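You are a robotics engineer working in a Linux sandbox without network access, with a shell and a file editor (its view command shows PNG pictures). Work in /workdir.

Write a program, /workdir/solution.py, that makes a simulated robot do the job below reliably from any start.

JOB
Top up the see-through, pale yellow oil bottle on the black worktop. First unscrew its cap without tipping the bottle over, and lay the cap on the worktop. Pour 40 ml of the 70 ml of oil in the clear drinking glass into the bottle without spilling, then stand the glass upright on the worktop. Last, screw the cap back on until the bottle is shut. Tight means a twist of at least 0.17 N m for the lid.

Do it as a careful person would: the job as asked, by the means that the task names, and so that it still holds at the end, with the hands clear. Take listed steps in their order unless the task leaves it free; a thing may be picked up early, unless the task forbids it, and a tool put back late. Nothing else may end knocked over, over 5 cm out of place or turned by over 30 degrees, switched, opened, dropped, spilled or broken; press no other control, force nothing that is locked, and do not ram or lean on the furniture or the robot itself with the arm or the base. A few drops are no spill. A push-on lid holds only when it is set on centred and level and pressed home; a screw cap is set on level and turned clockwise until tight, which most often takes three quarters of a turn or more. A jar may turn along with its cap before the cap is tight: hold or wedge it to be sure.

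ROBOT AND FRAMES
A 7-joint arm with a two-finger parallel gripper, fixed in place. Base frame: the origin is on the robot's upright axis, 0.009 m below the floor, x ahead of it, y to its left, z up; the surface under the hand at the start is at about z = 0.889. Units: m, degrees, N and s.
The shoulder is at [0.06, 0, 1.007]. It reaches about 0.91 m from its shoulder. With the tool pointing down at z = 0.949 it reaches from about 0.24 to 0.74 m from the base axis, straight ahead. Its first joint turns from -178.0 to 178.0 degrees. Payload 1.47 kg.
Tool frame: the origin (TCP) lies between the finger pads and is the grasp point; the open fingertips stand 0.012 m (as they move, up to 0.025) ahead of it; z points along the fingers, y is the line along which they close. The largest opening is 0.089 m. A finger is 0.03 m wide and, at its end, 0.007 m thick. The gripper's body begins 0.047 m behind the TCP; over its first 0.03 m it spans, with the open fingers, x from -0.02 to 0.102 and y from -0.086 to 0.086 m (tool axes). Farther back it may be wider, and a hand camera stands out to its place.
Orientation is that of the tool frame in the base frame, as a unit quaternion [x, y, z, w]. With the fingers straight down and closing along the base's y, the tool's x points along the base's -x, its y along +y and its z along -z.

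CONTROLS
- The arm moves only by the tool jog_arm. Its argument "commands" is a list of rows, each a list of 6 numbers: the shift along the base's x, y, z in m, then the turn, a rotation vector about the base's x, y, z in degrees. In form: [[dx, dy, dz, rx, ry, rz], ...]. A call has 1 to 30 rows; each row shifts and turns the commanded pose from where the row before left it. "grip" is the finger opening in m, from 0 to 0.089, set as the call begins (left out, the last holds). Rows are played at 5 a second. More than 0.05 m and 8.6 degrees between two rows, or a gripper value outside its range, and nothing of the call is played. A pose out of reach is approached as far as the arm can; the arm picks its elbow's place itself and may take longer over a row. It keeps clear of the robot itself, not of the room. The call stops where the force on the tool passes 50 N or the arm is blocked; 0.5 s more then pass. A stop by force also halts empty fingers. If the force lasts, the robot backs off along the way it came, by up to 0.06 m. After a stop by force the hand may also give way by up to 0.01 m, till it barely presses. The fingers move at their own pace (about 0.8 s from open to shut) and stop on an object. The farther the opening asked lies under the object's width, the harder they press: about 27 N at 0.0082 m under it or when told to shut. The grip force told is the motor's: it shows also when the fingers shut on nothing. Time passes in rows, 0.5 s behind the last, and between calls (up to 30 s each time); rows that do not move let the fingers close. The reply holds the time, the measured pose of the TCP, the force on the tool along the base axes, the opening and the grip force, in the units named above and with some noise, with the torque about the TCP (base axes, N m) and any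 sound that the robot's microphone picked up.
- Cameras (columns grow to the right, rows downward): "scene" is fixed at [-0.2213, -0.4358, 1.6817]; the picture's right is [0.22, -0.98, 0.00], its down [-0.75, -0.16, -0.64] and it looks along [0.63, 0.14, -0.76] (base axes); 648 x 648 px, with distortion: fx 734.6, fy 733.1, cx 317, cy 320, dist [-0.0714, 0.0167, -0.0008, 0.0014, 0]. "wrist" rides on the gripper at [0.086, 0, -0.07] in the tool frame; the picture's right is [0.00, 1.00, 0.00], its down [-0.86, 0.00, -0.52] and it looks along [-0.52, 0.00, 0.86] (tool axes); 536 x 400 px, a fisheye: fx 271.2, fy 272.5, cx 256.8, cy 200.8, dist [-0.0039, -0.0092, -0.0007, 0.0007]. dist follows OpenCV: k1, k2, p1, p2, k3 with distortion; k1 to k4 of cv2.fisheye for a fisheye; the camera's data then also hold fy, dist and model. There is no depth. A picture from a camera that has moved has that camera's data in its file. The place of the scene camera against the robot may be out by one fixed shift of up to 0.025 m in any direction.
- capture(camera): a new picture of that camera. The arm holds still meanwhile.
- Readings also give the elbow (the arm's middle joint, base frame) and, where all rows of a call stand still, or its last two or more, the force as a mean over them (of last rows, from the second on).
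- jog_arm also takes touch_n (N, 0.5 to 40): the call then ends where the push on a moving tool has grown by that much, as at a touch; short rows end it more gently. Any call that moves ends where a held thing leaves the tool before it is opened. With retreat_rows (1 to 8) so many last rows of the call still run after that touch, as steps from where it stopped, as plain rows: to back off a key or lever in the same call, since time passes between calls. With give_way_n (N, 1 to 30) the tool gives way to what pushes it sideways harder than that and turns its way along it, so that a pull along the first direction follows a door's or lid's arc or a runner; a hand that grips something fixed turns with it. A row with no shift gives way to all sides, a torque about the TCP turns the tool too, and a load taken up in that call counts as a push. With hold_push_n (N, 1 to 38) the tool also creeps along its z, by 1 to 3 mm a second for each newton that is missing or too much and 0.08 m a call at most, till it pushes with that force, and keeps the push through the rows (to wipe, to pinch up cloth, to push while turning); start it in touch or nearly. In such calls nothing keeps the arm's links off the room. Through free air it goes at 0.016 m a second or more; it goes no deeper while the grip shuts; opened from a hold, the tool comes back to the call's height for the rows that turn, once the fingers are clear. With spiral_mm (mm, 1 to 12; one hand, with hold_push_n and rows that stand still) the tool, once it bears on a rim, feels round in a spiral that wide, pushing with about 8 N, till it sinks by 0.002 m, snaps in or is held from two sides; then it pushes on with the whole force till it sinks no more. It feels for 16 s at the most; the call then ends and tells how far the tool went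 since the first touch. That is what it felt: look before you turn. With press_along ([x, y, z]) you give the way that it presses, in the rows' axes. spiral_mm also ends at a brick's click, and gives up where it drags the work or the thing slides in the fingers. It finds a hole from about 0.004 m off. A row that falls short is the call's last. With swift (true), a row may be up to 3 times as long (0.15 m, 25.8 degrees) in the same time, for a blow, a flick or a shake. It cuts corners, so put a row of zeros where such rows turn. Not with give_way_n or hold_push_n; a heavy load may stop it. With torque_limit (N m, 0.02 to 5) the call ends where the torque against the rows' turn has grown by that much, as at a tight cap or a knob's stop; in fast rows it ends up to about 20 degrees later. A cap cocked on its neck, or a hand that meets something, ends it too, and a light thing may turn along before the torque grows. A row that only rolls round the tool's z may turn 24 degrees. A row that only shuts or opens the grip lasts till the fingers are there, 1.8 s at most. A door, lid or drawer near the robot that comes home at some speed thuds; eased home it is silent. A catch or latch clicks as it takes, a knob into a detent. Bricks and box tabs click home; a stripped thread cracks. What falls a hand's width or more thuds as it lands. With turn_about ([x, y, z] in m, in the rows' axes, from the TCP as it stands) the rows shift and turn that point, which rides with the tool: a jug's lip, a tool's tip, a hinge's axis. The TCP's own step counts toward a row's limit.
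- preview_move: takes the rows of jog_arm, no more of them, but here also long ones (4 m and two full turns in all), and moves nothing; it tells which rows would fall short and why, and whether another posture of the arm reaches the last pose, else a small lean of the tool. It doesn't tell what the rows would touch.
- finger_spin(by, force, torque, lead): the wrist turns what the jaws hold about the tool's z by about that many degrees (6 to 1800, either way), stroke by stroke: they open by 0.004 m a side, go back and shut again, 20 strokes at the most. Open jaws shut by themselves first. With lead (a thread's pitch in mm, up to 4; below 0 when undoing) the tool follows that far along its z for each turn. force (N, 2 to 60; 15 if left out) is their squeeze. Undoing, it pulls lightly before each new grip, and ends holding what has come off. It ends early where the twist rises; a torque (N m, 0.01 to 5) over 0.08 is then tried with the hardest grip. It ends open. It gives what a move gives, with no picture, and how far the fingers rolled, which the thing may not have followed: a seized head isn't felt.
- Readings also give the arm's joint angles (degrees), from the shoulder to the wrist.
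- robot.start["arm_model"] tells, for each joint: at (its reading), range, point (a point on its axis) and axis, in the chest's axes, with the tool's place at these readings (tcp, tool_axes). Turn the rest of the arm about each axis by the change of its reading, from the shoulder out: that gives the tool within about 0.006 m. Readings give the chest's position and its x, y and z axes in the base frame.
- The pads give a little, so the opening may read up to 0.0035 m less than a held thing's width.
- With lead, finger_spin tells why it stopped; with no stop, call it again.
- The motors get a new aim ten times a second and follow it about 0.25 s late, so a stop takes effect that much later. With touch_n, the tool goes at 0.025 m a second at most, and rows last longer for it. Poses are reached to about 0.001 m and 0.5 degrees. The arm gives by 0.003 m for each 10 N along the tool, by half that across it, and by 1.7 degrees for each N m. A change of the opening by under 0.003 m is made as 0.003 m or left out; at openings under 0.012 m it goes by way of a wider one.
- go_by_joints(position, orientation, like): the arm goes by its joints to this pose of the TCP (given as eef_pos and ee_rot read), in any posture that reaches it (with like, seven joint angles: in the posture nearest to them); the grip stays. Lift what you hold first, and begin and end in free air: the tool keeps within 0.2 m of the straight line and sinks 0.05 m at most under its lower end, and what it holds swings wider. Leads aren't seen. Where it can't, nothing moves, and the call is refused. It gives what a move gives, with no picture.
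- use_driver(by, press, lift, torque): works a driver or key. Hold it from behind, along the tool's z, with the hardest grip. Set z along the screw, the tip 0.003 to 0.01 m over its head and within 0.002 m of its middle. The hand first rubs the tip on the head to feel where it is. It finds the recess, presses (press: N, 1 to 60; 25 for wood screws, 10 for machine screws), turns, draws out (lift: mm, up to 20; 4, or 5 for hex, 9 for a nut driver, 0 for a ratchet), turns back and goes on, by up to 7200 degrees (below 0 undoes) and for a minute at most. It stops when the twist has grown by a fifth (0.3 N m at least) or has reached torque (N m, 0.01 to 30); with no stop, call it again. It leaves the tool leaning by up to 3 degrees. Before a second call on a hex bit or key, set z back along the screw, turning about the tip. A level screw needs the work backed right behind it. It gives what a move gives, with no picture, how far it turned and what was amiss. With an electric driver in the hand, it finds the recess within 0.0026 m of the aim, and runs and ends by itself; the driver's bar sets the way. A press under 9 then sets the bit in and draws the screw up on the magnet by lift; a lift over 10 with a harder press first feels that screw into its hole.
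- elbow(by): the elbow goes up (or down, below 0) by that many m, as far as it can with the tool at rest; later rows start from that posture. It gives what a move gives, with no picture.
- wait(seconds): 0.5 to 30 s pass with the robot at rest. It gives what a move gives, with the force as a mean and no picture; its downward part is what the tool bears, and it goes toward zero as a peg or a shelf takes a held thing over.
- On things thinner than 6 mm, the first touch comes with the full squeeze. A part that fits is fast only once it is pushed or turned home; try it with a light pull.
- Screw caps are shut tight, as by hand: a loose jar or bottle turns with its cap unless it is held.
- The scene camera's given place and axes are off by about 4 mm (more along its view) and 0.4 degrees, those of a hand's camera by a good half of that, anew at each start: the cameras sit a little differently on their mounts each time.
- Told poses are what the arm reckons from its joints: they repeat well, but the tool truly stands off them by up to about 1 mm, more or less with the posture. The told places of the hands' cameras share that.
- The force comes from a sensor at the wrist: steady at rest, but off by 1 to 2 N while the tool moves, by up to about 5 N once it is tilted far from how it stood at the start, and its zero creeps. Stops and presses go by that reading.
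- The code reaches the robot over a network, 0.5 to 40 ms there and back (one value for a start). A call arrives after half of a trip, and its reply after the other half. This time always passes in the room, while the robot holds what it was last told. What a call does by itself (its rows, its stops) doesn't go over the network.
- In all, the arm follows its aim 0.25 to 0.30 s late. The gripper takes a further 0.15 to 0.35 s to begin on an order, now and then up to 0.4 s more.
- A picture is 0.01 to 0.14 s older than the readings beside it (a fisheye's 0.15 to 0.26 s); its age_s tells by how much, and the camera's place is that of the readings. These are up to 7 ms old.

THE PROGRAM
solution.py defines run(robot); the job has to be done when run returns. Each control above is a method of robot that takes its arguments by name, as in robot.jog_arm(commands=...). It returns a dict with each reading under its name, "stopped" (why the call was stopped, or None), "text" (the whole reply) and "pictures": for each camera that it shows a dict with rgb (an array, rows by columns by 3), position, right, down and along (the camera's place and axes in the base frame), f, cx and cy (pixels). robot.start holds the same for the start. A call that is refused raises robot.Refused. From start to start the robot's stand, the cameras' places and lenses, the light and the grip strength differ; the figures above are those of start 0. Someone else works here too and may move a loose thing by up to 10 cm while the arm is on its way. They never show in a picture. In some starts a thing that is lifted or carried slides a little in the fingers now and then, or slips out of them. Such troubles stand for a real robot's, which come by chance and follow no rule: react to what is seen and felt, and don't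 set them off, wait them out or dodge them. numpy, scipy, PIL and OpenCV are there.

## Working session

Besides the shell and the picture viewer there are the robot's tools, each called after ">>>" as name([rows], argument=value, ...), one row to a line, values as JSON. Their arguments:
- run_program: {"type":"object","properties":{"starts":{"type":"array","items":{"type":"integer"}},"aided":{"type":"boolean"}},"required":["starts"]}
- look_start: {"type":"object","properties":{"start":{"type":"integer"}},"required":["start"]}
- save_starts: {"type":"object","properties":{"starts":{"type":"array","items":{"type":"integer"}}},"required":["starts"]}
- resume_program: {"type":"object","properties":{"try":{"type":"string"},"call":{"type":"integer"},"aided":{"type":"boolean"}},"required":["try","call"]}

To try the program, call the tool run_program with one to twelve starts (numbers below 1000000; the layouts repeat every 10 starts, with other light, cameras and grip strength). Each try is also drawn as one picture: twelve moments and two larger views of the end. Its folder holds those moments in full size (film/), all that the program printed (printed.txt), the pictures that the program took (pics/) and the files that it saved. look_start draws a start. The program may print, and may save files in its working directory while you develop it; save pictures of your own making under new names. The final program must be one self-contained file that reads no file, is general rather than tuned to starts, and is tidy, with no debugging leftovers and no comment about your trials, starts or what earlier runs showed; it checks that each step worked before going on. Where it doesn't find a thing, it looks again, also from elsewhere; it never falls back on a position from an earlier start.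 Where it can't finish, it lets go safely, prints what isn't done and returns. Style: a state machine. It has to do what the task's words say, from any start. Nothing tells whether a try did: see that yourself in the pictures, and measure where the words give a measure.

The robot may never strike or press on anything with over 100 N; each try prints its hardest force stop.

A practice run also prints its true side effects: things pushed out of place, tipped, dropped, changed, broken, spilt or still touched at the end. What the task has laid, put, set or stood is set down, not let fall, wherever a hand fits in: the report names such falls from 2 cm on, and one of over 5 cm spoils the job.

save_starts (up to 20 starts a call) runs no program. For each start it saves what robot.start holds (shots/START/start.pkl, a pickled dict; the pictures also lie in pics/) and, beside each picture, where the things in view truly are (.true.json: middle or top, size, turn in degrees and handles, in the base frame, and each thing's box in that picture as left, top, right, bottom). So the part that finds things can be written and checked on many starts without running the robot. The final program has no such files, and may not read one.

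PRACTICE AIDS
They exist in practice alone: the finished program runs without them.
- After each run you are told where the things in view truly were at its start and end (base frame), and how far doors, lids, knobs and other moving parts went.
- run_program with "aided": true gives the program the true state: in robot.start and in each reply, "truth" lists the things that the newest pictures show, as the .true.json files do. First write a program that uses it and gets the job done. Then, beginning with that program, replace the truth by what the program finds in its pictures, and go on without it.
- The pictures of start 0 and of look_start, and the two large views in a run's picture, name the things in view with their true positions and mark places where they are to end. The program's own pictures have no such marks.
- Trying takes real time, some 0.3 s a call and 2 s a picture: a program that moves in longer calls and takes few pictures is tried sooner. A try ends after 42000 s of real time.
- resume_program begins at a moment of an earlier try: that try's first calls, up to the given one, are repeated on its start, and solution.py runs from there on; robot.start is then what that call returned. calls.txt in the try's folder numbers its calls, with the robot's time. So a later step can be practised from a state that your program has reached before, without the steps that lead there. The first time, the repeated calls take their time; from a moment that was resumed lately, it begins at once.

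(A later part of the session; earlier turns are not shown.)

```bash
cd /workdir && cat src/50_job.py
```

```text
# --------------------------------------------------------------------------
# The job
# --------------------------------------------------------------------------
def level(reach):
    return [(reach, 0, 0), (0, reach, 0)]


def cap_grasp(top, heading, pitch):
    """The pads on the cap's sides, their lowest corners about level with its lower edge."""
    hand = side_hand((0, 0, 0), heading, pitch)
    corner = hand.apply([-0.015, 0, fingertip(2 * CAP.radius)])
    drop = CAP.height + (-0.002 if pitch == LOW_PITCH else 0.001)
    return hand.shifted(top + 0.01 * ahead(heading) - drop * UP - corner)


def glass_grasp(top, heading):
    return side_hand(top - 0.0475 * UP, heading, GLASS_PITCH)


def standoff(hand, back, up):
    return hand.shifted(up * UP - back * ahead(heading_of(hand.r[:, 2])))


def swung(pose, centre, angle):
    """A pose turned about the vertical through a point."""
    return Pose(centre, turn(angle * UP)) @ pose.shifted(-centre)


class Job:
    """A state machine: each state is a method that returns the next one."""

    def __init__(self, robot):
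        self.robot = robot
        self.arm = Arm(robot)
        self.surveyed = False
        self.places = {}  # the tops of the things, where they last stood
        self.held = None
        self.hold = None  # the held thing's pose in the tool frame
        self.oil_before = self.oil = None
        self.tilt_reached = None
        self.shut_top = None
        self.turned = 0.0
        self.push = SEAL_PRESS
        self.tight = False

    def run(self):
        state, setbacks = self.survey, 0
        while state:
            print(f"[{state.__name__}] call {self.robot.n} t {self.arm.reply['clock']}"); self.robot.tag = state.__name__  #D
            try:
                state = state()
            except (Setback, self.robot.Refused) as trouble:
                print(f"{state.__name__}: {trouble}")
                setbacks += 1
                if setbacks > DEBUG_SETBACKS: return  #D
                if state == self.withdraw:
                    break
                state = self.recover if setbacks <= 10 else self.withdraw
        self.report()

    def report(self):
        if abs(self.poured - OIL_WANTED) > 2 * OIL_TOLERANCE:
            print(f"Not done: {self.poured:.0f} ml are poured instead of {OIL_WANTED:.0f} ml.")
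        if not self.tight:
            print("Not done: the cap is not screwed back on tight.")
        else:
            print(f"The bottle is shut, with {self.poured:.0f} ml poured in.")

    # What is where

    @property
    def poured(self):
        return 0.0 if self.oil is None else self.oil_before - self.oil

    @property
    def topped_up(self):
        return self.poured > OIL_WANTED - OIL_TOLERANCE

    @property
    def capped(self):
        return self.places[CAP][2] > BOTTLE.height

    def obstacles(self, *ignored):
        return [(*top[:2], radius, height) for thing, top in self.places.items()
                for radius, height in thing.tiers if thing not in (self.held, *ignored)]

    def sight(self, thing, views, shifts, shape=None):
        """Update a thing's place from views; gives how far off it was."""
        guess = Pose(self.places[thing])
        pose, score = locate(views, shape or thing.shape, guess, shifts)
        debug_seen(self, thing, pose, score)  #D
        if score < SEEN:
            raise Setback(f"the {thing.name} is not where it was")
        self.places[thing] = pose.p
        return norm(pose.p - guess.p)

    def look(self):
        """A hand camera picture in which a held thing is found anew and then masked out."""
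        view = self.arm.look()
        if self.held:
            thing = self.check_hold(view)
            rim = (self.held.radius + 0.001) * ahead(np.arange(0.0, 360.0, 20.0))
            view.hide(thing.apply(np.r_[rim, rim - self.held.height * UP]))
        return view

    # Holding and carrying

    def shut_on(self, thing):
        if not 0.86 < self.arm.grip(0.0) / (2 * thing.radius) < 1.05:
            raise Setback(f"the fingers missed the {thing.name}")

    def take_hold(self, thing):
        """Note how a thing sits in the shut fingers while it still stands at a known height."""
        self.sight(thing, [self.arm.look()], level(0.004), IN_HAND[thing])
        self.held = thing
        self.note_hold(Pose(self.places[thing]))

    def note_hold(self, pose):
        thing, self.hold = self.held, self.arm.pose.inv() @ pose
        depths = np.arange(thing.height - thing.radius, -0.01, -0.02)
        self.arm.load = np.array([(*self.hold.apply(-d * UP), thing.radius) for d in depths])

    def check_hold(self, view):
        """The held thing's pose, found anew if it has slid in the fingers."""
        thing, hand = self.held, self.arm.pose
        if self.arm.opening < 1.5 * thing.radius:
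            raise Setback(f"the {thing.name} slipped out of the fingers")
        before = hand @ self.hold
        ray, sideways = unit(before.p - view.pose.p), hand.r[:, 1]
        across = np.cross(ray, sideways)
        pose, score = locate([view], IN_HAND[thing], before, [0.002 * sideways, 0.008 * across])
        debug_seen(self, thing, pose, score, hand)  #D
        if score < SEEN or norm(pose.p - before.p) > 0.001:
            pose, score = locate([view], IN_HAND[thing], before,
                                 [0.003 * sideways, 0.018 * across, 0.024 * ray])
            print('   SLID?', end=''); debug_seen(self, thing, pose, score, hand)  #D
            if score < 0.3:
                raise Setback(f"the {thing.name} does not sit well in the fingers")
            self.note_hold(pose)
        return hand @ self.hold

    def carrying(self, top, heading):
        """The tool's pose that has the held thing upright with its top at a place."""
        upright = lean_onto(self.hold.r[:, 2], UP)
        r = turn((heading - heading_of(upright[:, 2])) * UP) @ upright
        return Pose(top - r @ self.hold.p, r)

    def begin(self, plans, *touched):
        """Go to the start of the first list of poses that the arm can follow; gives that list."""
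        arm = self.arm
        for plan in plans:
            joints = arm.posture(plan[0])
            if joints is None or arm.foresee(plan, self.obstacles(*touched), joints)[0] < MARGIN:
                continue
            if arm.travel(plan[0], self.obstacles()):
                return plan
        raise Setback("there is no clear way for the arm")

    def free_spots(self, near):
        """Places for the held thing's top where it stands free on the worktop, nearest first."""
        spots = near + level_grid((-0.3, -0.3), (0.3, 0.3), 0.03).reshape(-1, 3)
        spots[:, 2] = self.held.height
        low, high = np.array(WORKTOP) + [[0.06], [-0.06]]
        free = ((low < spots[:, :2]) & (spots[:, :2] < high)).all(1)
        for x, y, radius, _ in self.obstacles():
            free &= norm(spots[:, :2] - (x, y)) > radius + self.held.radius + 0.04
        return sorted(spots[free], key=lambda spot: norm(spot - near))[:20]

    def set_down(self, near):
        """Stand the held thing on the worktop and let go."""
        arm, thing = self.arm, self.held

        def plans():
            for spot, heading in itertools.product(self.free_spots(near), (75, 60, 90, 45)):
                hand = self.carrying(spot, heading)
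                if thing is CAP:
                    hand = side_hand(spot, heading, LOW_PITCH) @ Pose(-self.hold.p)
                yield [hand.shifted(0.04 * UP), hand.shifted(0.012 * UP)]

        self.begin(plans())
        bottom = self.check_hold(arm.look()).p[2] - thing.height
        arm.move(arm.aim.shifted((0.015 - bottom) * UP), stride=0.008)
        if not arm.lower(0.025):
            raise Setback(f"the {thing.name} did not land on the worktop")
        self.places[thing] = np.r_[arm.pose.apply(self.hold.p)[:2], thing.height]
        print('   landed', arm.pose.apply(self.hold.p), arm.force)  #D
        self.let_go()

    def let_go(self):
        self.arm.grip(OPEN)
        self.held, self.arm.load = None, np.zeros((0, 4))

    def back_off(self):
        """Draw the fingers away from whatever they are round."""
        arm = self.arm
        ways = [[standoff(arm.aim, back, up)] for back, up in ((0.07, 0.04), (0.07, 0), (0, 0.06))]
        gaps = [min(MARGIN, arm.foresee(way, self.obstacles(), pads=False)[0]) for way in ways]
        if arm.aim.p[2] < 0.27:
            arm.move(*ways[np.argmax(gaps)], stride=0.012)

    # Turning the cap

    def headings(self, pitch):
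        """The widest span of headings over which the hand can turn the cap."""
        best, span = [], []
        top = np.r_[self.places[BOTTLE][:2], SHUT_CAP_TOP + 0.01]
        for heading in range(25, 111, 5):
            joints = self.arm.posture(cap_grasp(top, heading, pitch))
            clear = joints is not None and self.arm.clearance(joints, self.obstacles(BOTTLE)) > 0.015
            span = span + [heading] if clear else []
            best = max(best, span, key=len)
        if len(best) < 3:
            raise Setback("there is no room to turn the cap")
        return best[0], min(best[-1], best[0] + 60)

    def grasp_cap_on_bottle(self, heading):
        """Shut the fingers on the cap from a heading; gives the force read before the touch."""
        arm = self.arm

        def grasp():
            return cap_grasp(self.places[CAP], heading, TURNING_PITCH)

        if norm(arm.aim.p - self.places[CAP]) > 0.03:
            self.begin([[standoff(grasp(), 0.055, 0.025), grasp()]], BOTTLE)
            views = [arm.look()]
            self.sight(CAP, views, level(0.015))
            arm.move(grasp(), stride=0.012)
        else:
            views = [arm.look()]
            self.sight(CAP, views, level(0.012))
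            arm.move(grasp(), stride=0.012)
        views.append(arm.look())
        self.sight(CAP, views, 0.004 * np.eye(3))
        self.places[BOTTLE][:2] = self.places[CAP][:2]
        if self.shut_top is None:
            self.shut_top = self.places[CAP][2]
        arm.move(grasp())
        tare = arm.feel(self.places[CAP])[0]
        self.shut_on(CAP)
        return tare

    def stroke(self, angle, push, tare):
        """Turn the gripped cap while pressing down; gives the twist against it at the end."""
        arm, centre, slack = self.arm, self.places[CAP], self.arm.aim
        pace = 1.2 if push > TURNING_PRESS else 2.5
        count = int(abs(angle) / pace) + 1
        try:
            for part in np.array_split([angle / count] * count, count // 16 + 1):
                arm.press(push, tare)
                lean = arm.aim.p - slack.p
                poses = [swung(slack, centre, a) for a in np.r_[0, np.cumsum(part)]]
                if arm.jog([a.step_to(b) for a, b in zip(poses, poses[1:])]):
                    raise Setback("the turn was stopped")
                slack = poses[-1]
                debug_state(self, 'turn', lean, tare)  #D
            loaded = arm.feel(centre)[1]
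        finally:
            arm.jog(split(arm.aim, arm.pose, 0.004, 1.0))
        return loaded

    def release_cap(self):
        """Open the fingers round the cap; gives the force and twist read without it."""
        self.arm.grip(OPEN_AT_CAP)
        return self.arm.feel(self.places[CAP])

    # Pouring

    def pouring(self, heading, tilt):
        """The tool's pose that has the glass at a tilt, with its lip coming over the mouth."""
        toward = ahead(heading - 75.0)
        back = np.interp(tilt, (0, 25, 42), (0.06, 0.03, 0.004))
        up = np.interp(tilt, (0, 25, 42, 50, 60, 72), (0.05, 0.04, 0.025, 0.013, 0.01, 0.008))
        lip = self.places[BOTTLE] - back * toward + up * UP
        hand = self.carrying(-GLASS.radius * toward, heading)
        return Pose(lip, turn(tilt * np.cross(UP, toward))) @ hand

    # States

    def survey(self):
        """Find the worktop, and calibrate the hand camera on its speckles."""
        arm = self.arm
        views = [arm.look(), View(self.robot.capture(camera="scene")["pictures"]["scene"])]
        for place in (HUB, None):
            room = find_room(views, WORKTOP_HEIGHT_GUESS)
            if room is None:
                raise Setback("the worktop is not to be seen")
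            arm.room = room
            if place:
                arm.move(Pose(place, arm.aim.r))
                views.append(arm.look())
        views = views[-1:] + self.look_round()
        calibration = calibrate(views, arm.room)
        room = calibration and find_room(views, calibration[0].p[2])
        if not room:
            raise Setback("the views of the worktop do not agree")
        arm.room, arm.mount, self.surveyed = room, calibration[1], True
        debug_room(self)  #D
        return self.take_stock([view.place(room, arm.mount) for view in views[-4:]])

    def look_round(self):
        views = [self.arm.look() for lookout in LOOKOUTS
                 if self.arm.take_posture(side_hand(*lookout), self.obstacles())]
        if len(views) < 3:
            raise Setback("the arm cannot get to its lookouts")
        return views

    def take_stock(self, views):
        """Find all things on the worktop, and go on with what is left to do."""
        low, high = np.array(WORKTOP)
        whole = np.diag(np.r_[(high - low) / 2, 0])[:2]
        for thing in (BOTTLE, GLASS, CROCK, CAP):
            pose, score = locate(views, thing.shape, Pose([*(low + high) / 2, thing.height]), whole)
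            debug_seen(self, thing, pose, score)  #D
            if thing is CAP and score < 0.62:
                guess = Pose([*self.places[BOTTLE][:2], SHUT_CAP_TOP])
                pose, score = locate(views, CAP.shape, guess, 0.006 * np.eye(3))
                debug_seen(self, thing, pose, score)  #D
            if score < SEEN:
                raise Setback(f"the {thing.name} is not to be seen")
            self.places[thing] = pose.p
        if self.topped_up:
            return self.tighten if self.capped else self.take_cap
        return self.loosen if self.capped else self.reach_glass

    def loosen(self):
        """One anticlockwise stroke."""
        arm = self.arm
        first, last = self.headings(TURNING_PITCH)
        tare = self.grasp_cap_on_bottle(first)
        loaded = self.stroke(last - first, self.push, tare)
        twist = self.release_cap()[1] - loaded
        print('   twist', twist, 'push', self.push, 'turned', self.turned)  #D
        if twist > SLIP_LEVER * self.push:
            self.push = SEAL_PRESS + 2
            raise Setback("the bottle turns along with its cap")
        self.push, self.turned = TURNING_PRESS, self.turned + last - first
        return self.lift_cap if self.turned > 330 else self.loosen

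    def lift_cap(self):
        """Lift the cap off, unless the bottle's weight still hangs on it."""
        arm = self.arm
        tare = self.grasp_cap_on_bottle(np.mean(self.headings(TURNING_PITCH)))
        self.take_hold(CAP)
        seat = arm.aim
        for rise in (0.004, 0.01, 0.025):
            arm.move(seat.shifted(rise * UP), stride=0.002)
            weight = (tare - arm.feel(self.places[CAP])[0])[2]
            debug_state(self, 'lift', weight, tare)  #D
            if weight > 0.7:
                arm.move(seat, stride=0.002)
                self.let_go()
                if self.turned > 900:
                    raise Setback("the cap does not come off")
                return self.loosen
        return self.lay_cap

    def lay_cap(self):
        self.look()
        self.set_down(self.places[BOTTLE] - (0, 0.13, 0))
        self.back_off()
        self.sight(CAP, [self.look()], level(0.015))
        return self.reach_glass

    def reach_glass(self):
        arm = self.arm
        grasps = (glass_grasp(self.places[GLASS], h) for h in (75, 60, 90, 45, 105, 30))
        plan = self.begin(([standoff(g, 0.07, 0.1), standoff(g, 0.07, 0), g] for g in grasps), GLASS)
        heading = heading_of(plan[0].r[:, 2])
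        self.sight(GLASS, [arm.look()], level(0.02))
        grasp = glass_grasp(self.places[GLASS], heading)
        arm.move(standoff(grasp, 0.06, 0.03), grasp, stride=0.012)
        return self.gauge

    def gauge(self):
        """With the open fingers round the standing glass, read how much oil is in it."""
        view = self.look()
        self.sight(GLASS, [view], level(0.012))
        oil = oil_in(view, Pose(self.places[GLASS]))
        if oil is None:
            raise Setback("the oil's level is not to be seen")
        self.oil = oil
        if self.tilt_reached is None:
            self.oil_before = oil
        print('   oil', oil, 'poured', self.poured, 'tilt', self.tilt_reached)  #D
        if not self.topped_up:
            return self.lift_glass
        self.back_off()
        return self.take_cap

    def lift_glass(self):
        arm = self.arm
        arm.move(glass_grasp(self.places[GLASS], heading_of(arm.aim.r[:, 2])), stride=0.005)
        self.shut_on(GLASS)
        self.take_hold(GLASS)
        arm.move(arm.aim.shifted(0.04 * UP), stride=0.008)
        self.look()
        return self.pour

    def pour(self):
        """Tip the glass as far as leaves the right amount in it."""
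        arm = self.arm
        wanted = self.oil_before - OIL_WANTED
        final = tilt_keeping(wanted)
        if self.tilt_reached is not None:
            final += np.clip(self.tilt_reached - tilt_keeping(self.oil), 0, 4)
        brim = tilt_keeping(self.oil) - 5
        plan = self.begin(([self.pouring(heading, tilt) for tilt in (0, 25, 42, final)]
                           for heading in (55, 65, 45, 75, 35, 85)), BOTTLE)
        heading = heading_of(plan[0].r[:, 2])
        self.sight(BOTTLE, [self.look()], level(0.015), OPEN_BOTTLE)
        arm.move(self.pouring(heading, 25), self.pouring(heading, 42), stride=0.006, swing=2.5)
        debug_seen(self, BOTTLE, *locate([self.look()], OPEN_BOTTLE, Pose(self.places[BOTTLE]), level(0.004)))  #D
        arm.move(self.pouring(heading, brim), stride=0.003, swing=1.0)
        try:
            for tilt in np.linspace(brim, final, int((final - brim) / 4) + 2)[1:]:
                self.look()
                self.tilt_reached = tilt
                arm.move(self.pouring(heading, tilt), stride=0.003, swing=0.25)
            arm.rest(5.0)
            self.look()  #D
        finally:
            arm.move(*(self.pouring(heading, tilt) for tilt in (50, 42, 25, 0)),
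                     stride=0.008, swing=2.5)
        return self.stand_glass

    def stand_glass(self):
        self.set_down(self.places[GLASS])
        return self.gauge

    def take_cap(self):
        arm = self.arm
        grasps = (cap_grasp(self.places[CAP], h, LOW_PITCH) for h in (75, 60, 90, 45, 105, 30))
        plan = self.begin(([standoff(g, 0.03, 0.05), standoff(g, 0, 0.004)] for g in grasps), CAP)
        heading = heading_of(plan[0].r[:, 2])
        self.sight(CAP, [arm.look()], level(0.02))
        arm.move(cap_grasp(self.places[CAP] + 0.005 * UP, heading, LOW_PITCH), stride=0.01)
        self.sight(CAP, [arm.look()], level(0.008))
        arm.move(cap_grasp(self.places[CAP], heading, LOW_PITCH), stride=0.002)
        self.shut_on(CAP)
        self.take_hold(CAP)
        arm.move(arm.aim.shifted(0.04 * UP), stride=0.008)
        self.look()
        return self.seat_cap

    def seat_cap(self):
        """Set the cap level on the neck and start it on the thread."""
        arm = self.arm
        first, last = self.headings(LOW_PITCH)

        def over_mouth(gap):
            return self.carrying(self.places[BOTTLE] + (CAP.height + gap) * UP, last)

        self.begin([[standoff(over_mouth(0.006), 0.055, 0), over_mouth(0.006)]], BOTTLE)
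        self.sight(BOTTLE, [self.look()], level(0.015), OPEN_BOTTLE)
        arm.move(standoff(over_mouth(0.006), 0.04, 0), over_mouth(0.006), stride=0.008)
        self.look()
        arm.move(over_mouth(0.003), stride=0.002)
        tare = arm.feel(self.places[BOTTLE])[0]
        debug_state(self, 'over', 0, tare)  #D
        landed = arm.lower(0.02)
        top = arm.pose.apply(self.hold.p)
        debug_state(self, 'landed', top, tare)  #D
        if not landed or top[2] > self.shut_top + THREAD_RISE + 0.004:
            arm.move(over_mouth(0.006), standoff(over_mouth(0.006), 0.055, 0), stride=0.004)
            raise Setback("the cap did not go over the neck")
        self.places[CAP] = top
        self.held, arm.load = None, np.zeros((0, 4))
        self.stroke(first - last, 10.0, tare)
        self.release_cap()
        self.push, self.turned = TURNING_PRESS, last - first
        return self.tighten

    def tighten(self):
        """One clockwise stroke; the last is pressed hardest, and the bottle's slip limits it."""
        first, last = self.headings(TURNING_PITCH)
        if self.push > TURNING_PRESS:
            last = min(last, first + 30)
        tare = self.grasp_cap_on_bottle(last)
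        loaded = self.stroke(first - last, self.push, tare)
        twist = loaded - self.release_cap()[1]
        self.turned += last - first
        print('   twist', twist, 'push', self.push, 'turned', self.turned, 'rise', self.places[CAP][2] - self.shut_top)  #D
        if twist > SLIP_LEVER * self.push:
            if self.push > TURNING_PRESS:
                self.tight = True
                return self.withdraw
            self.push = SEAL_PRESS - 2
        if self.turned > 900:
            raise Setback("the cap does not get tight")
        return self.tighten

    def recover(self):
        """Put down what is held, get clear and look where everything is."""
        if not self.surveyed:
            return self.survey
        if self.held and self.arm.opening > 1.5 * self.held.radius:
            self.set_down(self.places[self.held])
        self.let_go()
        self.back_off()
        self.begin([[side_hand(*LOOKOUTS[-1])]])
        return self.take_stock(self.look_round()[-4:])

    def withdraw(self):
        self.let_go()
        self.back_off()
        self.begin([[side_hand(*LOOKOUTS[-1])]])
        self.arm.look(); debug_seen(self, CAP, Pose(self.places[CAP]), 0)  #D


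def run(robot):
    Job(robot).run()
```

```bash
cd /workdir && cat src/00_head.py src/05_geom.py src/40_arm.py
```

```text
"""Top up the oil bottle: uncap it, pour 40 ml from the glass, cap it again.

A wall cabinet hangs over the bottle, so the hand works from the side. While
it turns the cap it presses down, and the worktop's friction holds the bottle.
The oil is measured by its level in the glass.

Places are in the room frame: the origin is the worktop's front corner beside
the fridge, x runs to the back wall, y into the fridge and z up. Units are m,
degrees, N and ml.
"""
import itertools

import cv2
import numpy as np
from scipy.optimize import least_squares
from scipy.spatial.transform import Rotation

OIL_WANTED = 40.0
OIL_TOLERANCE = 2.0

# The furniture, as boxes (low corner, high corner).
WORKTOP = ((0.01, -0.44), (0.55, -0.01))
WORKTOP_HEIGHT_GUESS = 0.88
FURNITURE = np.array([
    [(0.0, -2.0, -1.0), (1.0, 0.0, -0.012)],  # base units, less the margin on top
    [(-0.06, 0.0, -1.0), (1.0, 0.7, 1.0)],  # fridge
    [(0.265, -2.0, 0.42), (1.0, 0.0, 1.5)],  # wall cabinet
    [(0.23, -2.0, 0.48), (1.0, -0.3, 0.52)],  # its handles
    [(0.57, -2.0, 0.0), (1.0, 0.0, 1.5)],  # back wall
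    [(0.33, -1.0, 0.0), (1.0, -0.68, 0.36)],  # tap
])

MARGIN = 0.012

# Where the hand looks from (position, heading, pitch), above all that stands on the worktop.
HUB = (0.04, -0.30, 0.41)
LOOKOUTS = [((0.09, -0.30, 0.36), 40, 65), ((0.13, -0.33, 0.29), 100, 55),
            ((0.15, -0.22, 0.28), -20, 70), ((0.18, -0.24, 0.28), 30, 40),
            ((0.20, -0.34, 0.28), 70, 30)]
SEEN = 0.42  # the likeness from which a thing counts as seen

OPEN = 0.089
OPEN_AT_CAP = 0.06
TURNING_PITCH = 15
GLASS_PITCH = 20
LOW_PITCH = 22  # keeps the hand's body off the worktop
TURNING_PRESS = 22.0
SEAL_PRESS = 36.0
SLIP_LEVER = 0.007  # above this twist per newton of press, the bottle turns along


class Setback(Exception):
    """A step did not work out; its state may be tried again."""


# --------------------------------------------------------------------------
# Geometry
# --------------------------------------------------------------------------
UP = np.array([0.0, 0.0, 1.0])


def norm(v):
    return np.linalg.norm(v, axis=-1)


def unit(v):
    return v / (np.linalg.norm(v, axis=-1, keepdims=True) + 1e-12)


def turn(rotvec):
    return Rotation.from_rotvec(rotvec, degrees=True).as_matrix()


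def lean_onto(start, goal):
    """The least rotation that takes one unit vector to another."""
    normal = np.cross(start, goal)
    return turn(unit(normal) * np.degrees(np.arctan2(norm(normal), start @ goal)))


def ahead(heading):
    """The level unit vector of a heading in degrees."""
    a = np.radians(heading)
    return np.stack([np.cos(a), np.sin(a), np.zeros_like(a)], -1)


def heading_of(v):
    return float(np.degrees(np.arctan2(v[1], v[0])))


class Pose:
    def __init__(self, p=(0, 0, 0), r=None):
        self.p = np.array(p, float)
        self.r = np.eye(3) if r is None else np.array(r, float)

    def __matmul__(self, other):
        return Pose(self.apply(other.p), self.r @ other.r)

    def apply(self, points):
        return np.asarray(points) @ self.r.T + self.p

    def inv(self):
        return Pose(-self.p @ self.r, self.r.T)

    def shifted(self, by):
        return Pose(self.p + by, self.r)

    def stepped(self, row):
        return Pose(self.p + row[:3], turn(row[3:]) @ self.r)

    def step_to(self, other):
        spin = Rotation.from_matrix(other.r @ self.r.T).as_rotvec(degrees=True)
        return np.r_[other.p - self.p, spin]

    @property
    def tilt(self):
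        return float(np.degrees(np.arccos(np.clip(self.r[2, 2], -1, 1))))


def side_hand(position, heading, pitch):
    """The tool pointing along a heading, pitched down, its camera on top."""
    c, s = np.cos(np.radians(pitch)), np.sin(np.radians(pitch))
    z, x = c * ahead(heading) - s * UP, s * ahead(heading) + c * UP
    return Pose(position, np.c_[x, np.cross(z, x), z])


# --------------------------------------------------------------------------
# The arm
# --------------------------------------------------------------------------
def fingertip(opening):
    """How far the fingertips stand ahead of the TCP."""
    return 0.025 - 0.013 * max(0.0, (opening - 0.015) / 0.074) ** 2.3


def hand_boxes(opening):
    """Corners of the boxes that hold what the hand camera sees of the hand."""
    half = opening / 2
    boxes = [((-0.025, 0.027), (-0.054, 0.054), (-0.07, -0.044))]
    for side in (-1, 1):
        boxes += [((-0.016, 0.016), (side * (half - 0.001), side * (half + 0.014)),
                   (-0.03, fingertip(opening) + 0.002)),
                  ((-0.012, 0.014), (side * (half - 0.008), side * (0.065 + half / 2)),
                   (-0.06, fingertip(opening) - 0.042))]
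    return [np.array(list(itertools.product(*box))) for box in boxes]


def hand_balls(opening):
    """Balls (x, y, z, radius) around the hand behind its finger pads."""
    balls = [(0.094, 0, -0.083, 0.023), (0.06, 0, -0.11, 0.012), (-0.036, 0, -0.101, 0.026)]
    balls += [(0, 0, z, 0.043) for z in (-0.16, -0.2, -0.25)]
    for side in (-1, 1):
        balls += [(0, side * (0.053 + opening / 4), -0.053, 0.012),
                  (0, side * (0.006 + opening / 2), -0.025, 0.014),
                  (0, side * 0.026, -0.072, 0.028), (0, side * 0.02, -0.125, 0.037)]
    return np.array(balls)


def pad_balls(opening):
    return np.array([(x, side * (opening / 2 + 0.005), fingertip(opening) - z, 0.008)
                     for x in (-0.009, 0.009) for side in (-1, 1) for z in (0.006, 0.025)])


def gap(balls, cylinders):
    """The least distance from balls to the furniture and to upright cylinders."""
    p, radius = balls[:, None, :3], balls[:, 3:]
    beyond = np.maximum(FURNITURE[:, 0] - p, p - FURNITURE[:, 1])
    parts = [beyond]
    if len(cylinders):
        c = np.asarray(cylinders)
        parts.append(np.stack([norm(p[..., :2] - c[:, :2]) - c[:, 2], p[..., 2] - c[:, 3]], -1))
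    return min((norm(np.maximum(d, 0)) + np.minimum(d.max(-1), 0) - radius).min() for d in parts)


def split(start, goal, stride, swing):
    """The rows of a straight move."""
    step = start.step_to(goal)
    count = int(max(norm(step[:3]) / stride, norm(step[3:]) / swing)) + 1
    return [step / count] * count


class Arm:
    """The robot's controls in the room frame, with a model to keep it off the room."""

    def __init__(self, robot):
        self.robot = robot
        self.reply = robot.start
        self.model = {key: np.array(value) for key, value in robot.start["arm_model"].items()}
        self.chest = Pose(robot.start["chest position"])
        self.room = Pose()
        self.mount = Pose()
        self.commanded = self.pose
        self.load = np.zeros((0, 4))

    # Readings

    @property
    def pose(self):
        rotation = Rotation.from_quat(self.reply["ee_rot"]).as_matrix()
        return self.room.inv() @ Pose(self.reply["eef_pos"], rotation)

    @property
    def aim(self):
        return self.room.inv() @ self.commanded

    @property
    def joints(self):
        return np.array(self.reply["joint angles"], float)

    @property
    def opening(self):
        return self.reply["opening"]

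    @property
    def force(self):
        return np.array(self.reply.get("mean force", self.reply["ft_force"])) @ self.room.r

    def feel(self, about):
        """The force on the tool at rest, and the twist about the vertical through a point."""
        forces, twists = [], []
        for _ in range(2):
            self.rest(0.5)
            forces.append(self.force)
            twists.append(self.reply["moment"][2] + np.cross(self.pose.p - about, self.force)[2])
        return np.mean(forces, 0), np.mean(twists)

    def rest(self, seconds):
        self.reply = self.robot.wait(seconds=seconds)

    def view(self, picture):
        """A hand camera picture in the room frame, with the hand masked out."""
        view = View(picture).place(self.room, self.mount)
        for corners in hand_boxes(self.opening):
            view.hide(self.pose.apply(corners))
        return view

    def look(self):
        self.rest(0.6)
        return self.view(self.robot.capture(camera="wrist")["pictures"]["wrist"])

    # Model

    def links(self, joints):
        """A point and the axis of each joint, and the tool's pose."""
        frame, points, axes = self.room.inv() @ self.chest, [], []
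        spins = turn(unit(self.model["axis"]) * (joints - self.model["at"])[:, None])
        for point, axis, spin in zip(self.model["point"], self.model["axis"], spins):
            points.append(frame.apply(point))
            axes.append(frame.r @ axis)
            frame = frame @ Pose(point - spin @ point, spin)
        tool = frame @ Pose(self.model["tcp"], self.model["tool_axes"].T)
        return np.array(points), np.array(axes), tool

    def solve(self, joints, goal, raise_elbow=0.02):
        """Joint angles near the given ones that reach a pose, or None."""
        low, high = self.model["range"].T
        weights = np.array([1, 1, 1, 0.3, 0.3, 0.3])
        for attempt in range(40):
            points, axes, tool = self.links(joints)
            error = tool.step_to(goal)
            error = weights * np.r_[error[:3], np.radians(error[3:])]
            if norm(error) < 0.001:
                return joints
            jacobian = weights[:, None] * np.c_[np.cross(axes, tool.p - points), axes].T
            pull = -np.eye(7)[2] * np.radians(joints[2]) * raise_elbow * (attempt < 15)
            change = pull + jacobian.T @ np.linalg.solve(
                jacobian @ jacobian.T + 2e-4 * np.eye(6), error - jacobian @ pull)
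            change /= max(1.0, np.abs(change).max() / 0.3)
            joints = np.clip(joints + np.degrees(change), low + 3, high - 3)
        return None

    def clearance(self, joints, cylinders, pads=True):
        points, axes, tool = self.links(joints)
        elbow, wrist = points[3], points[4]
        balls = [(*(wrist - back * axes[4] + aside * axes[5]), radius)
                 for back, aside, radius in ((0, 0.02, 0.045), (0, -0.02, 0.045),
                                             (0, -0.055, 0.045), (0.06, -0.07, 0.03),
                                             (0.12, -0.04, 0.03), (0.17, 0, 0.05),
                                             (0.23, 0, 0.05), (0.29, 0, 0.055))]
        balls += [(*(wrist - 0.27 * axes[4] - 0.08 * axes[3]), 0.05)]
        balls += [(*(elbow + aside * axes[3]), 0.06) for aside in (-0.07, 0.0, 0.03)]
        carried = [hand_balls(self.opening)] + pads * [pad_balls(self.opening), self.load]
        carried = np.vstack(carried)
        return gap(np.r_[balls, np.c_[tool.apply(carried[:, :3]), carried[:, 3]]], cylinders)

    def foresee(self, poses, cylinders, joints=None, pads=True):
        """The least clearance along straight moves through poses, and the last posture."""
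        joints = self.joints if joints is None else joints
        at, least = self.links(joints)[2], np.inf
        for goal in poses:
            for row in split(at, goal, 0.02, 8):
                at = at.stepped(row)
                joints = self.solve(joints, at)
                if joints is None:
                    return -1.0, None
                least = min(least, self.clearance(joints, cylinders, pads))
        return least, joints

    def posture(self, goal):
        """The working posture for a pose: elbow up, the wrist bent toward the fridge."""
        wrist = (self.room @ goal).apply([0, 0, -0.25]) - self.model["point"][0]
        seed = np.array([heading_of(wrist), -10, 0, 115, 70, 70, -100], float)
        joints = self.solve(seed, goal, raise_elbow=0.3)
        return joints if joints is not None and joints[5] > 15 and 0 < joints[4] < 150 else None

    # Moves

    def jog(self, rows, **options):
        """Play rows; gives the reason if they were stopped."""
        rows = np.reshape(rows, (-1, 2, 3)) @ self.room.r.T
        rows = rows.reshape(-1, 6)
        for first in range(0, len(rows), 30):
            part = rows[first:first + 30]
            self.reply = self.robot.jog_arm(commands=part.tolist(), **options)
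            if self.reply["stopped"]:
                self.commanded = self.room @ self.pose
                return self.reply["stopped"]
            for row in part:
                self.commanded = self.commanded.stepped(row)
        return None

    def grip(self, opening):
        self.jog(np.zeros(6), grip=opening)
        if abs(self.opening - opening) > 0.002:
            self.rest(0.6)
        return self.opening

    def move(self, *poses, stride=0.03, swing=7.0):
        rows = []
        for start, goal in zip((self.aim,) + poses, poses):
            rows += split(start, goal, stride, swing)
        stopped = self.jog(rows)
        miss = self.pose.step_to(poses[-1])
        if stopped or norm(miss[:3]) > 0.005 or norm(miss[3:]) > 3:
            self.commanded = self.room @ self.pose
            raise Setback(stopped or "the arm fell short of its aim")

    def lower(self, depth):
        """Go down until what is held lands; gives whether it did."""
        rows = split(self.aim, self.aim.shifted(-depth * UP), 0.0015, 1.0)
        return bool(self.jog(rows, touch_n=3.0))

    def press(self, push, tare):
        """Lean down on what is gripped with this force, and with none sideways."""
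        for _ in range(5):
            excess = self.force - tare - push * UP
            if np.abs(excess).max() < 1.0:
                break
            step = np.clip(excess / (4000, 4000, 2200), -0.016, 0.016)
            rows = split(self.aim, self.aim.shifted(step), 0.003, 1.0)
            if self.jog(rows + [np.zeros(6)] * 3):
                raise Setback("the press was stopped")

    def route(self, goal, cylinders):
        """Poses that lead to a goal clear of the room, or None."""
        start = self.aim
        need = min(MARGIN, self.clearance(self.joints, cylinders) - 0.003)
        routes = [[goal]]
        for height in (0.17, 0.23, 0.30):
            up, down = (pose.shifted(max(0.0, height - pose.p[2]) * UP) for pose in (start, goal))
            routes += [[down, goal], [up, goal], [up, down, goal]]
            for place in ((0.25, -0.24), (0.17, -0.32), (0.10, -0.20)):
                out, back = Pose((*place, up.p[2]), start.r), Pose((*place, down.p[2]), goal.r)
                routes += [[up, back, down, goal], [up, out, back, down, goal]]

        def length(route):
            return sum(norm(b.p - a.p) for a, b in zip([start] + route, route))

        for route in sorted(routes, key=length):
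            if self.foresee(route, cylinders)[0] >= need:
                return route
        return None

    def travel(self, goal, cylinders):
        """Go to a pose, keeping the elbow up; gives whether there was a clear way."""
        route = self.route(goal, cylinders)
        for pose in route or []:
            self.move(pose, stride=0.015, swing=4.0)
            if abs(self.joints[2]) > 30:
                before = self.joints  #D
                self.reply = self.robot.elbow(by=0.2)
                print('   elbow', before, self.joints, self.pose.step_to(self.aim))  #D
        return bool(route)

    def take_posture(self, goal, cylinders):
        """Go to a pose by the joints, into the working posture, if that way is clear."""
        like = self.posture(goal)
        if like is None or min(self.clearance(joints, cylinders) for joints
                               in np.linspace(self.joints, like, 25)) < 2 * MARGIN:
            return False
        target = self.room @ goal
        try:
            self.reply = self.robot.go_by_joints(
                position=target.p.tolist(), like=like.tolist(),
                orientation=Rotation.from_matrix(target.r).as_quat().tolist())
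        except self.robot.Refused:
            return False
        self.commanded = self.room @ self.pose if self.reply["stopped"] else target
        return not self.reply["stopped"]
```

```bash
cd /workdir && cat src/10_view.py src/20_room.py src/30_outline.py src/35_things.py
```

```text
# --------------------------------------------------------------------------
# Pictures
# --------------------------------------------------------------------------
class View:
    """A picture with its lens and its camera's place in some frame."""

    def __init__(self, picture):
        self.rgb = np.asarray(picture["rgb"], np.float32)
        self.focal = np.array([picture["f"], picture.get("fy", picture["f"])])
        self.middle = np.array([picture["cx"], picture["cy"]])
        self.dist = np.r_[picture.get("dist", []), np.zeros(5)][:5]
        self.fisheye = picture.get("model") == "fisheye"
        axes = np.c_[picture["right"], picture["down"], picture["along"]]
        self.told = Pose(picture["position"], Rotation.from_matrix(axes).as_matrix())
        self.pose = self.told
        self.shade = np.log(cv2.GaussianBlur(self.rgb, (0, 0), 0.8) + 12.0)
        rows, cols = np.indices(self.rgb.shape[:2])
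        lit = norm((np.dstack([cols, rows]) - self.middle) / self.focal) < 1.0
        self.free = np.pad(lit[3:-3, 3:-3], 3).astype(np.float32)

    def place(self, room, mount=None):
        """Express the camera in the room frame, corrected for its mount."""
        self.pose = room.inv() @ self.told @ (mount or Pose())
        return self

    def project(self, points):
        x, y, z = np.moveaxis((np.asarray(points) - self.pose.p) @ self.pose.r, -1, 0)
        k = self.dist
        if self.fisheye:
            r = np.hypot(x, y) + 1e-12
            t = np.minimum(np.arctan2(r, z), 1.5)
            s = t * np.polyval([k[3], k[2], k[1], k[0], 1], t * t) / r
            flat = np.stack([x * s, y * s], -1)
        else:
            z = np.maximum(z, 1e-3)
            x, y = np.clip(x / z, -1.5, 1.5), np.clip(y / z, -1.5, 1.5)
            r2 = x * x + y * y
            s = np.polyval([k[4], k[1], k[0], 1], r2)
            flat = np.stack([x * s + 2 * k[2] * x * y + k[3] * (r2 + 2 * x * x),
                             y * s + 2 * k[3] * x * y + k[2] * (r2 + 2 * y * y)], -1)
        return flat * self.focal + self.middle

    def on_level(self, pixels, height):
        """Where the rays of these pixels meet the level plane at a height."""
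        flat = ((np.asarray(pixels, float) - self.middle) / self.focal).reshape(-1, 1, 2)
        if self.fisheye:
            flat = cv2.fisheye.undistortPoints(flat, np.eye(3), self.dist[:4])
        else:
            flat = cv2.undistortPoints(flat, np.eye(3), self.dist)
        rays = np.c_[flat[:, 0], np.ones(len(flat))] @ self.pose.r.T
        return self.pose.p + rays * ((height - self.pose.p[2]) / rays[:, 2:])

    def hide(self, points):
        """Mask out the part of the picture that these points span."""
        hull = cv2.convexHull(np.round(self.project(points)).astype(np.int32))
        cv2.fillConvexPoly(self.free, hull, 0.0)

    def shows(self, pixels):
        return sample(self.free, pixels) > 0.9


def sample(image, pixels):
    """Bilinear values of an image at an array of pixel positions."""
    flat = np.asarray(pixels, np.float32).reshape(-1, 2)
    count = len(flat)
    grid = np.resize(flat, (count // 1024 + 1, 1024, 2))
    values = cv2.remap(image, grid, None, cv2.INTER_LINEAR, borderMode=cv2.BORDER_REPLICATE)
    values = values.reshape((-1,) + image.shape[2:])[:count]
    return values.reshape(np.shape(pixels)[:-1] + image.shape[2:])


def level_grid(low, high, step):
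    x, y = np.meshgrid(np.arange(low[0], high[0], step), np.arange(low[1], high[1], step))
    return np.stack([x, y, np.zeros_like(x)], -1)


def peak_offset(left, top, right):
    """Sub-sample place of a peak, from the parabola through three samples."""
    return np.clip(0.5 * (right - left) / np.maximum(2 * top - left - right, 1e-9), -1, 1)


def speckle_pairs(views, reach):
    """Pixels that show the same speckles of the worktop in two views."""
    step, half = 0.0015, 16
    grid = level_grid(WORKTOP[0], WORKTOP[1], step)
    flats = []
    for view in views:
        pixels = view.project(grid)
        flat = sample(view.shade.mean(2), pixels)
        flat = cv2.GaussianBlur(flat, (0, 0), 1.0) - cv2.GaussianBlur(flat, (0, 0), 4.0)
        rays = unit(view.pose.p - grid)
        flats.append((np.clip(flat, -0.15, 0.15), view.shows(pixels) & (rays[..., 2] > 0.45)))
    pairs = []
    rim = half + reach
    for i, j in itertools.combinations(range(len(views)), 2):
        (first, first_ok), (second, second_ok) = flats[i], flats[j]
        here, there = [], []
        for row, col in itertools.product(*(range(rim, n - rim, 20) for n in first.shape)):
            wide = np.s_[row - rim:row + rim + 1, col - rim:col + rim + 1]
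            if not (first_ok[wide].all() and second_ok[wide].all()):
                continue
            patch = first[row - half:row + half + 1, col - half:col + half + 1]
            fit = cv2.matchTemplate(second[wide], patch, cv2.TM_CCOEFF_NORMED)
            _, best, _, (x, y) = cv2.minMaxLoc(fit)
            if best > 0.7 and 0 < min(x, y) and max(x, y) < 2 * reach:
                here.append(grid[row, col])
                there.append(grid[row, col] + step * np.array(
                    [x - reach + peak_offset(*fit[y, x - 1:x + 2]),
                     y - reach + peak_offset(*fit[y - 1:y + 2, x]), 0]))
        if here:
            pairs.append((i, j, views[i].project(here), views[j].project(there)))
    return pairs


def calibrate(views, room):
    """The worktop's height and the hand camera's mount that make the views agree."""
    def unpack(x):
        return room @ Pose([0, 0, x[6]]), Pose(x[:3], turn(x[3:6]))

    def misfit(x, pairs):
        for view in views:
            view.place(*unpack(x))
        gaps = [(views[i].on_level(a, 0) - views[j].on_level(b, 0))[:, :2].ravel()
                for i, j, a, b in pairs]
        return np.r_[np.concatenate(gaps) / 0.0005, x / scale]

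    scale = np.array([0.002] * 3 + [0.3] * 3 + [0.02])
    x = np.zeros(7)
    for reach in (14, 4, 3):
        for view in views:
            view.place(*unpack(x))
        pairs = speckle_pairs(views, reach)
        if sum(len(pair[2]) for pair in pairs) < 60:
            return None
        x = least_squares(misfit, x, args=(pairs,), loss="soft_l1", x_scale=scale).x
    return unpack(x)


def darkness(views, floor):
    """From 1 where the views show dark stone at these places to -1 where they are bright."""
    dark, weight = 0.0, 0.3
    for view in views:
        pixels = view.project(floor)
        grey = cv2.GaussianBlur(view.shade.mean(2), (0, 0), 1.5)
        values, seen = sample(grey, pixels), view.shows(pixels)
        limit = np.percentile(values[seen], 12) + 0.45
        share = seen * (1.0 if view.fisheye else 0.4)
        dark, weight = dark + share * np.tanh((limit - values) / 0.2), weight + share
    return (dark / weight).astype(np.float32)


def find_room(views, height):
    """The dark worktop's corner between the bright floor and the fridge's side."""
    step, depth, width, band = 0.005, 100, 86, 8
    front = np.zeros((width + band, band + depth), np.float32)
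    side = np.zeros_like(front)
    front[:width - 30, band:] += 1 / (depth * (width - 30))
    front[:width, band:2 * band] += 1 / (band * width)
    front[:width, :band] -= 1 / (band * width)
    side[width - band:width, band:] += 1 / (band * depth)
    side[width:, band:] -= 3 / (band * depth)

    floor = level_grid((-1.2, -1.2), (1.2, 1.2), step) + height * UP
    dark = darkness([view.place(Pose()) for view in views], floor)
    grid = level_grid((0.05, -0.6), (1.1, 0.7), step)
    best, room = 1.2, None
    for heading in np.arange(-100, 100, 1.0):
        turned = grid @ turn(heading * UP).T
        plan = sample(dark, (turned[..., :2] + 1.2) / step)
        fit = (cv2.matchTemplate(plan, front, cv2.TM_CCORR)
               + cv2.matchTemplate(np.maximum(plan, 0), side, cv2.TM_CCORR))
        _, score, _, (col, row) = cv2.minMaxLoc(fit)
        if score > best:
            corner = turned[row + width - 1:row + width + 1, col + band - 1:col + band + 1]
            best, room = score, Pose(corner.mean((0, 1)) + height * UP, turn(heading * UP))
    return room


# --------------------------------------------------------------------------
# Round things, found by their outlines
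# --------------------------------------------------------------------------
def yellow(shade):
    return shade @ np.float32([0.5, 0.5, -1.0])


def any_step(inside, middle, outside):
    return np.hypot((inside - outside).mean(-1), 1.5 * yellow(inside - outside))


def brighter(inside, middle, outside):
    return (inside - outside).mean(-1)


def yellower(inside, middle, outside):
    return 2 * yellow(inside - outside)


def paler(*samples):
    return np.maximum(brighter(*samples), yellower(*samples))


def glassier(*samples):
    return np.abs(brighter(*samples)) - yellower(*samples)


def redder(inside, middle, outside):
    return (inside - outside) @ np.float32([1.0, -1.0, 0.0])


def light_line(inside, middle, outside):
    return 2 * (middle.mean(-1) - np.maximum(inside.mean(-1), outside.mean(-1)))


class Ring:
    """A circle round a thing's axis; its arc counts both ways from the nearest point."""

    def __init__(self, radius, height, cue, arc=(0, 180), width=0.0, count=16):
        self.radius, self.height, self.cue, self.width = radius, height, cue, width
        angles = np.radians(np.linspace(*arc, 2 * count + 1)[1::2])
        self.angles = np.r_[angles, -angles]

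    def trace(self, distance, above, further):
        return self.radius, self.height, self.angles + 0.02 * further


class Belly(Ring):
    """The outline of a convex body from above, given (radius, height) pairs of its profile."""

    def __init__(self, profile, cue, count):
        super().__init__(*np.transpose(profile), cue, count=count)

    def trace(self, distance, above, further):
        foot = (distance * np.cos(self.angles))[..., None]
        widest = ((self.radius - foot) / (above[..., None] - self.height)).argmax(-1)
        return self.radius[widest], self.height[widest], self.angles + 0.02 * further


class Flank:
    """The two silhouette lines of a cone between two (radius, height) pairs."""

    def __init__(self, low, high, cue, count=6):
        samples = np.linspace(low, high, 2 * count + 1)[1::2]
        self.radius, self.height = np.r_[samples, samples].T
        self.side = np.repeat([1, -1], count)
        self.slope = (high[0] - low[0]) / (high[1] - low[1])
        self.cue, self.width = cue, 0.0

    def trace(self, distance, above, further):
        cosine = (self.radius - self.slope * (self.height - above)) / distance
        rise = 0.0005 * further * self.side
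        return (self.radius + self.slope * rise, self.height + rise,
                self.side * np.arccos(np.where(np.abs(cosine) < 0.95, cosine, np.nan)))


def outline(view, edge, centres, axes, further=0):
    """Pixels along an edge, for each of several places of its thing; (0, 0) where it is hidden."""
    toward = view.pose.p - centres
    above = (toward * axes).sum(-1, keepdims=True)
    toward = toward - above * axes
    radius, height, angle = edge.trace(norm(toward)[:, None], above, further)
    local = np.broadcast_arrays(radius * np.cos(angle), radius * np.sin(angle), height)
    frames = np.stack([unit(toward), np.cross(axes, unit(toward)), axes], 1)
    return np.nan_to_num(view.project(centres[:, None] + np.stack(local, -1) @ frames))


def likeness(views, shape, centres, axes):
    """How well the views show a shape at each place, up to 1."""
    total, count, most = 0.0, 0, 0
    for view, edge in itertools.product(views, shape):
        pixels = outline(view, edge, centres, axes)
        along = unit(outline(view, edge, centres, axes, 1) - pixels)
        reach = 1.6 + 0.5 * edge.width * view.focal[0] / norm(view.pose.p - centres)
        out = reach[:, None, None] * np.stack([-along[..., 1], along[..., 0]], -1)
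        contrast = edge.cue(*sample(view.shade, np.stack([pixels - out, pixels, pixels + out])))
        seen = view.shows(pixels)
        total = total + (seen * contrast / (np.abs(contrast) + 0.15)).sum(-1)
        count, most = count + seen.sum(-1), most + seen.shape[-1]
    return total / np.maximum(count, 0.45 * most)


def locate(views, shape, guess, shifts=(), leans=()):
    """The pose where a shape fits best, and its likeness there.

    The search reaches as far as each of the shifts, and of the leans of the axis, either way.
    """
    spans = np.array([np.r_[shift, 0, 0, 0] for shift in shifts]
                     + [np.r_[0, 0, 0, lean] for lean in leans])
    pixel = min(norm(view.pose.p - guess.p) / view.focal[0] for view in views)
    counts = np.ceil((norm(spans[:, :3]) + 0.03 * norm(spans[:, 3:])) / (3 * pixel)).astype(int)

    def best_of(tries, keep):
        scores = np.concatenate([likeness(views, shape, part[:, :3], unit(part[:, 3:]))
                                 for part in np.array_split(tries, len(tries) // 3000 + 1)])
        return [(scores[i], tries[i]) for i in np.argsort(-scores)[:keep]]

    def lattice(sizes):
        return np.array(list(itertools.product(*(range(-n, n + 1) for n in sizes)))) / counts @ spans

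    found = best_of(np.r_[guess.p, guess.r[:, 2]] + lattice(counts), 4)
    near = lattice([1] * len(spans))
    for scale in (0.6, 0.5, 0.4, 0.3, 0.2, 0.15, 0.1, 0.07, 0.04):
        found = best_of(np.vstack([place + scale * near for _, place in found]), 3)
    score, place = found[0]
    return Pose(place[:3], lean_onto(guess.r[:, 2], unit(place[3:])) @ guess.r), float(score)


class Thing:
    """A round thing. Its pose is that of the middle of its top; edge heights count from there."""

    def __init__(self, name, height, tiers, shape):
        self.name, self.height, self.tiers, self.shape = name, height, tiers, shape
        self.radius = max(radius for radius, _ in tiers)


BOTTLE = Thing("bottle", 0.218, [(0.05, 0.15), (0.035, 0.17), (0.018, 0.224)], [
    Belly([(0.0485, -0.2155), (0.0497, -0.21), (0.0497, -0.083), (0.0485, -0.076),
           (0.0466, -0.072)], paler, count=20),
    Flank((0.05, -0.203), (0.05, -0.083), paler, count=10),
    Flank((0.04, -0.065), (0.022, -0.048), paler, count=3),
    Flank((0.022, -0.048), (0.0145, -0.032), paler, count=3)])
GLASS = Thing("glass", 0.0895, [(0.03, 0.09)], [
    Ring(0.0284, 0.0, light_line, width=0.0028, count=20),
    Ring(0.0297, 0.0, brighter, (30, 180), count=12)])
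CAP = Thing("cap", 0.016, [(0.017, 0.016)], [
    Ring(0.0166, -0.001, paler, (80, 180), count=12),
    Ring(0.0166, -0.001, any_step, (0, 80), count=8),
    Flank((0.0172, -0.014), (0.0172, -0.003), paler, count=3),
    Ring(0.0166, -0.016, brighter, (0, 60), count=4)])
CROCK = Thing("crock", 0.0865, [(0.053, 0.105)], [Ring(0.052, 0.0, redder)])

OPEN_BOTTLE = BOTTLE.shape + [
    Ring(0.013, 0.0, paler, (70, 180), count=14),
    Flank((0.0135, -0.011), (0.0135, -0.001), paler, count=3),
    Ring(0.0153, -0.0153, any_step, count=14)]
IN_HAND = {
    GLASS: [Ring(0.0298, 0.0, glassier, (25, 180), count=28), Ring(0.027, 0.0, any_step, count=10)],
    CAP: [Ring(0.0166, -0.001, any_step), Ring(0.0166, -0.001, paler, (60, 180), count=8)]}

SHUT_CAP_TOP = 0.2215
THREAD_RISE = 0.003
GLASS_DEPTH = 0.0805
LIP_HEAD = 0.002  # oil stands this high over the lip before it runs


def bore(depth):
    """The glass's inner radius at a depth under its rim."""
    return 0.027 - 0.068 * depth


def oil_under(depth):
    """The oil in the upright glass when its surface lies at a depth under the rim."""
    top, bottom = bore(depth), bore(GLASS_DEPTH)
    return 1e6 * np.pi * (GLASS_DEPTH - depth) * (top * top + top * bottom + bottom * bottom) / 3


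def tilt_keeping(oil):
    """The tilt at which the glass holds just so much oil."""
    tilts, step = np.arange(88.0, 20.0, -0.25), 0.0005
    depth, angle = np.arange(step / 2, GLASS_DEPTH, step), np.radians(tilts)[:, None]
    dry = (bore(0) - depth / np.tan(angle) - LIP_HEAD / np.sin(angle)) / bore(depth)
    dry = np.clip(dry, -1, 1)
    wet = bore(depth) ** 2 * (np.arccos(dry) - dry * np.sqrt(1 - dry * dry))
    return float(np.interp(oil, 1e6 * step * wet.sum(1), tilts))


def oil_in(view, glass):
    """The oil in the upright glass, by the light line round its surface; None if not seen."""
    depths = np.arange(0.01, GLASS_DEPTH - 0.003, 0.0002)
    scores = [likeness([view], [Ring(bore(depth), -depth, light_line, (80, 180), 0.001, 30),
                                Ring(bore(depth), -depth - 0.003, yellower, (130, 180), 0.002, 5)],
                       glass.p[None], glass.r[None, :, 2])[0] for depth in depths]
    return oil_under(depths[np.argmax(scores)]) if max(scores) > 0.25 else None
```

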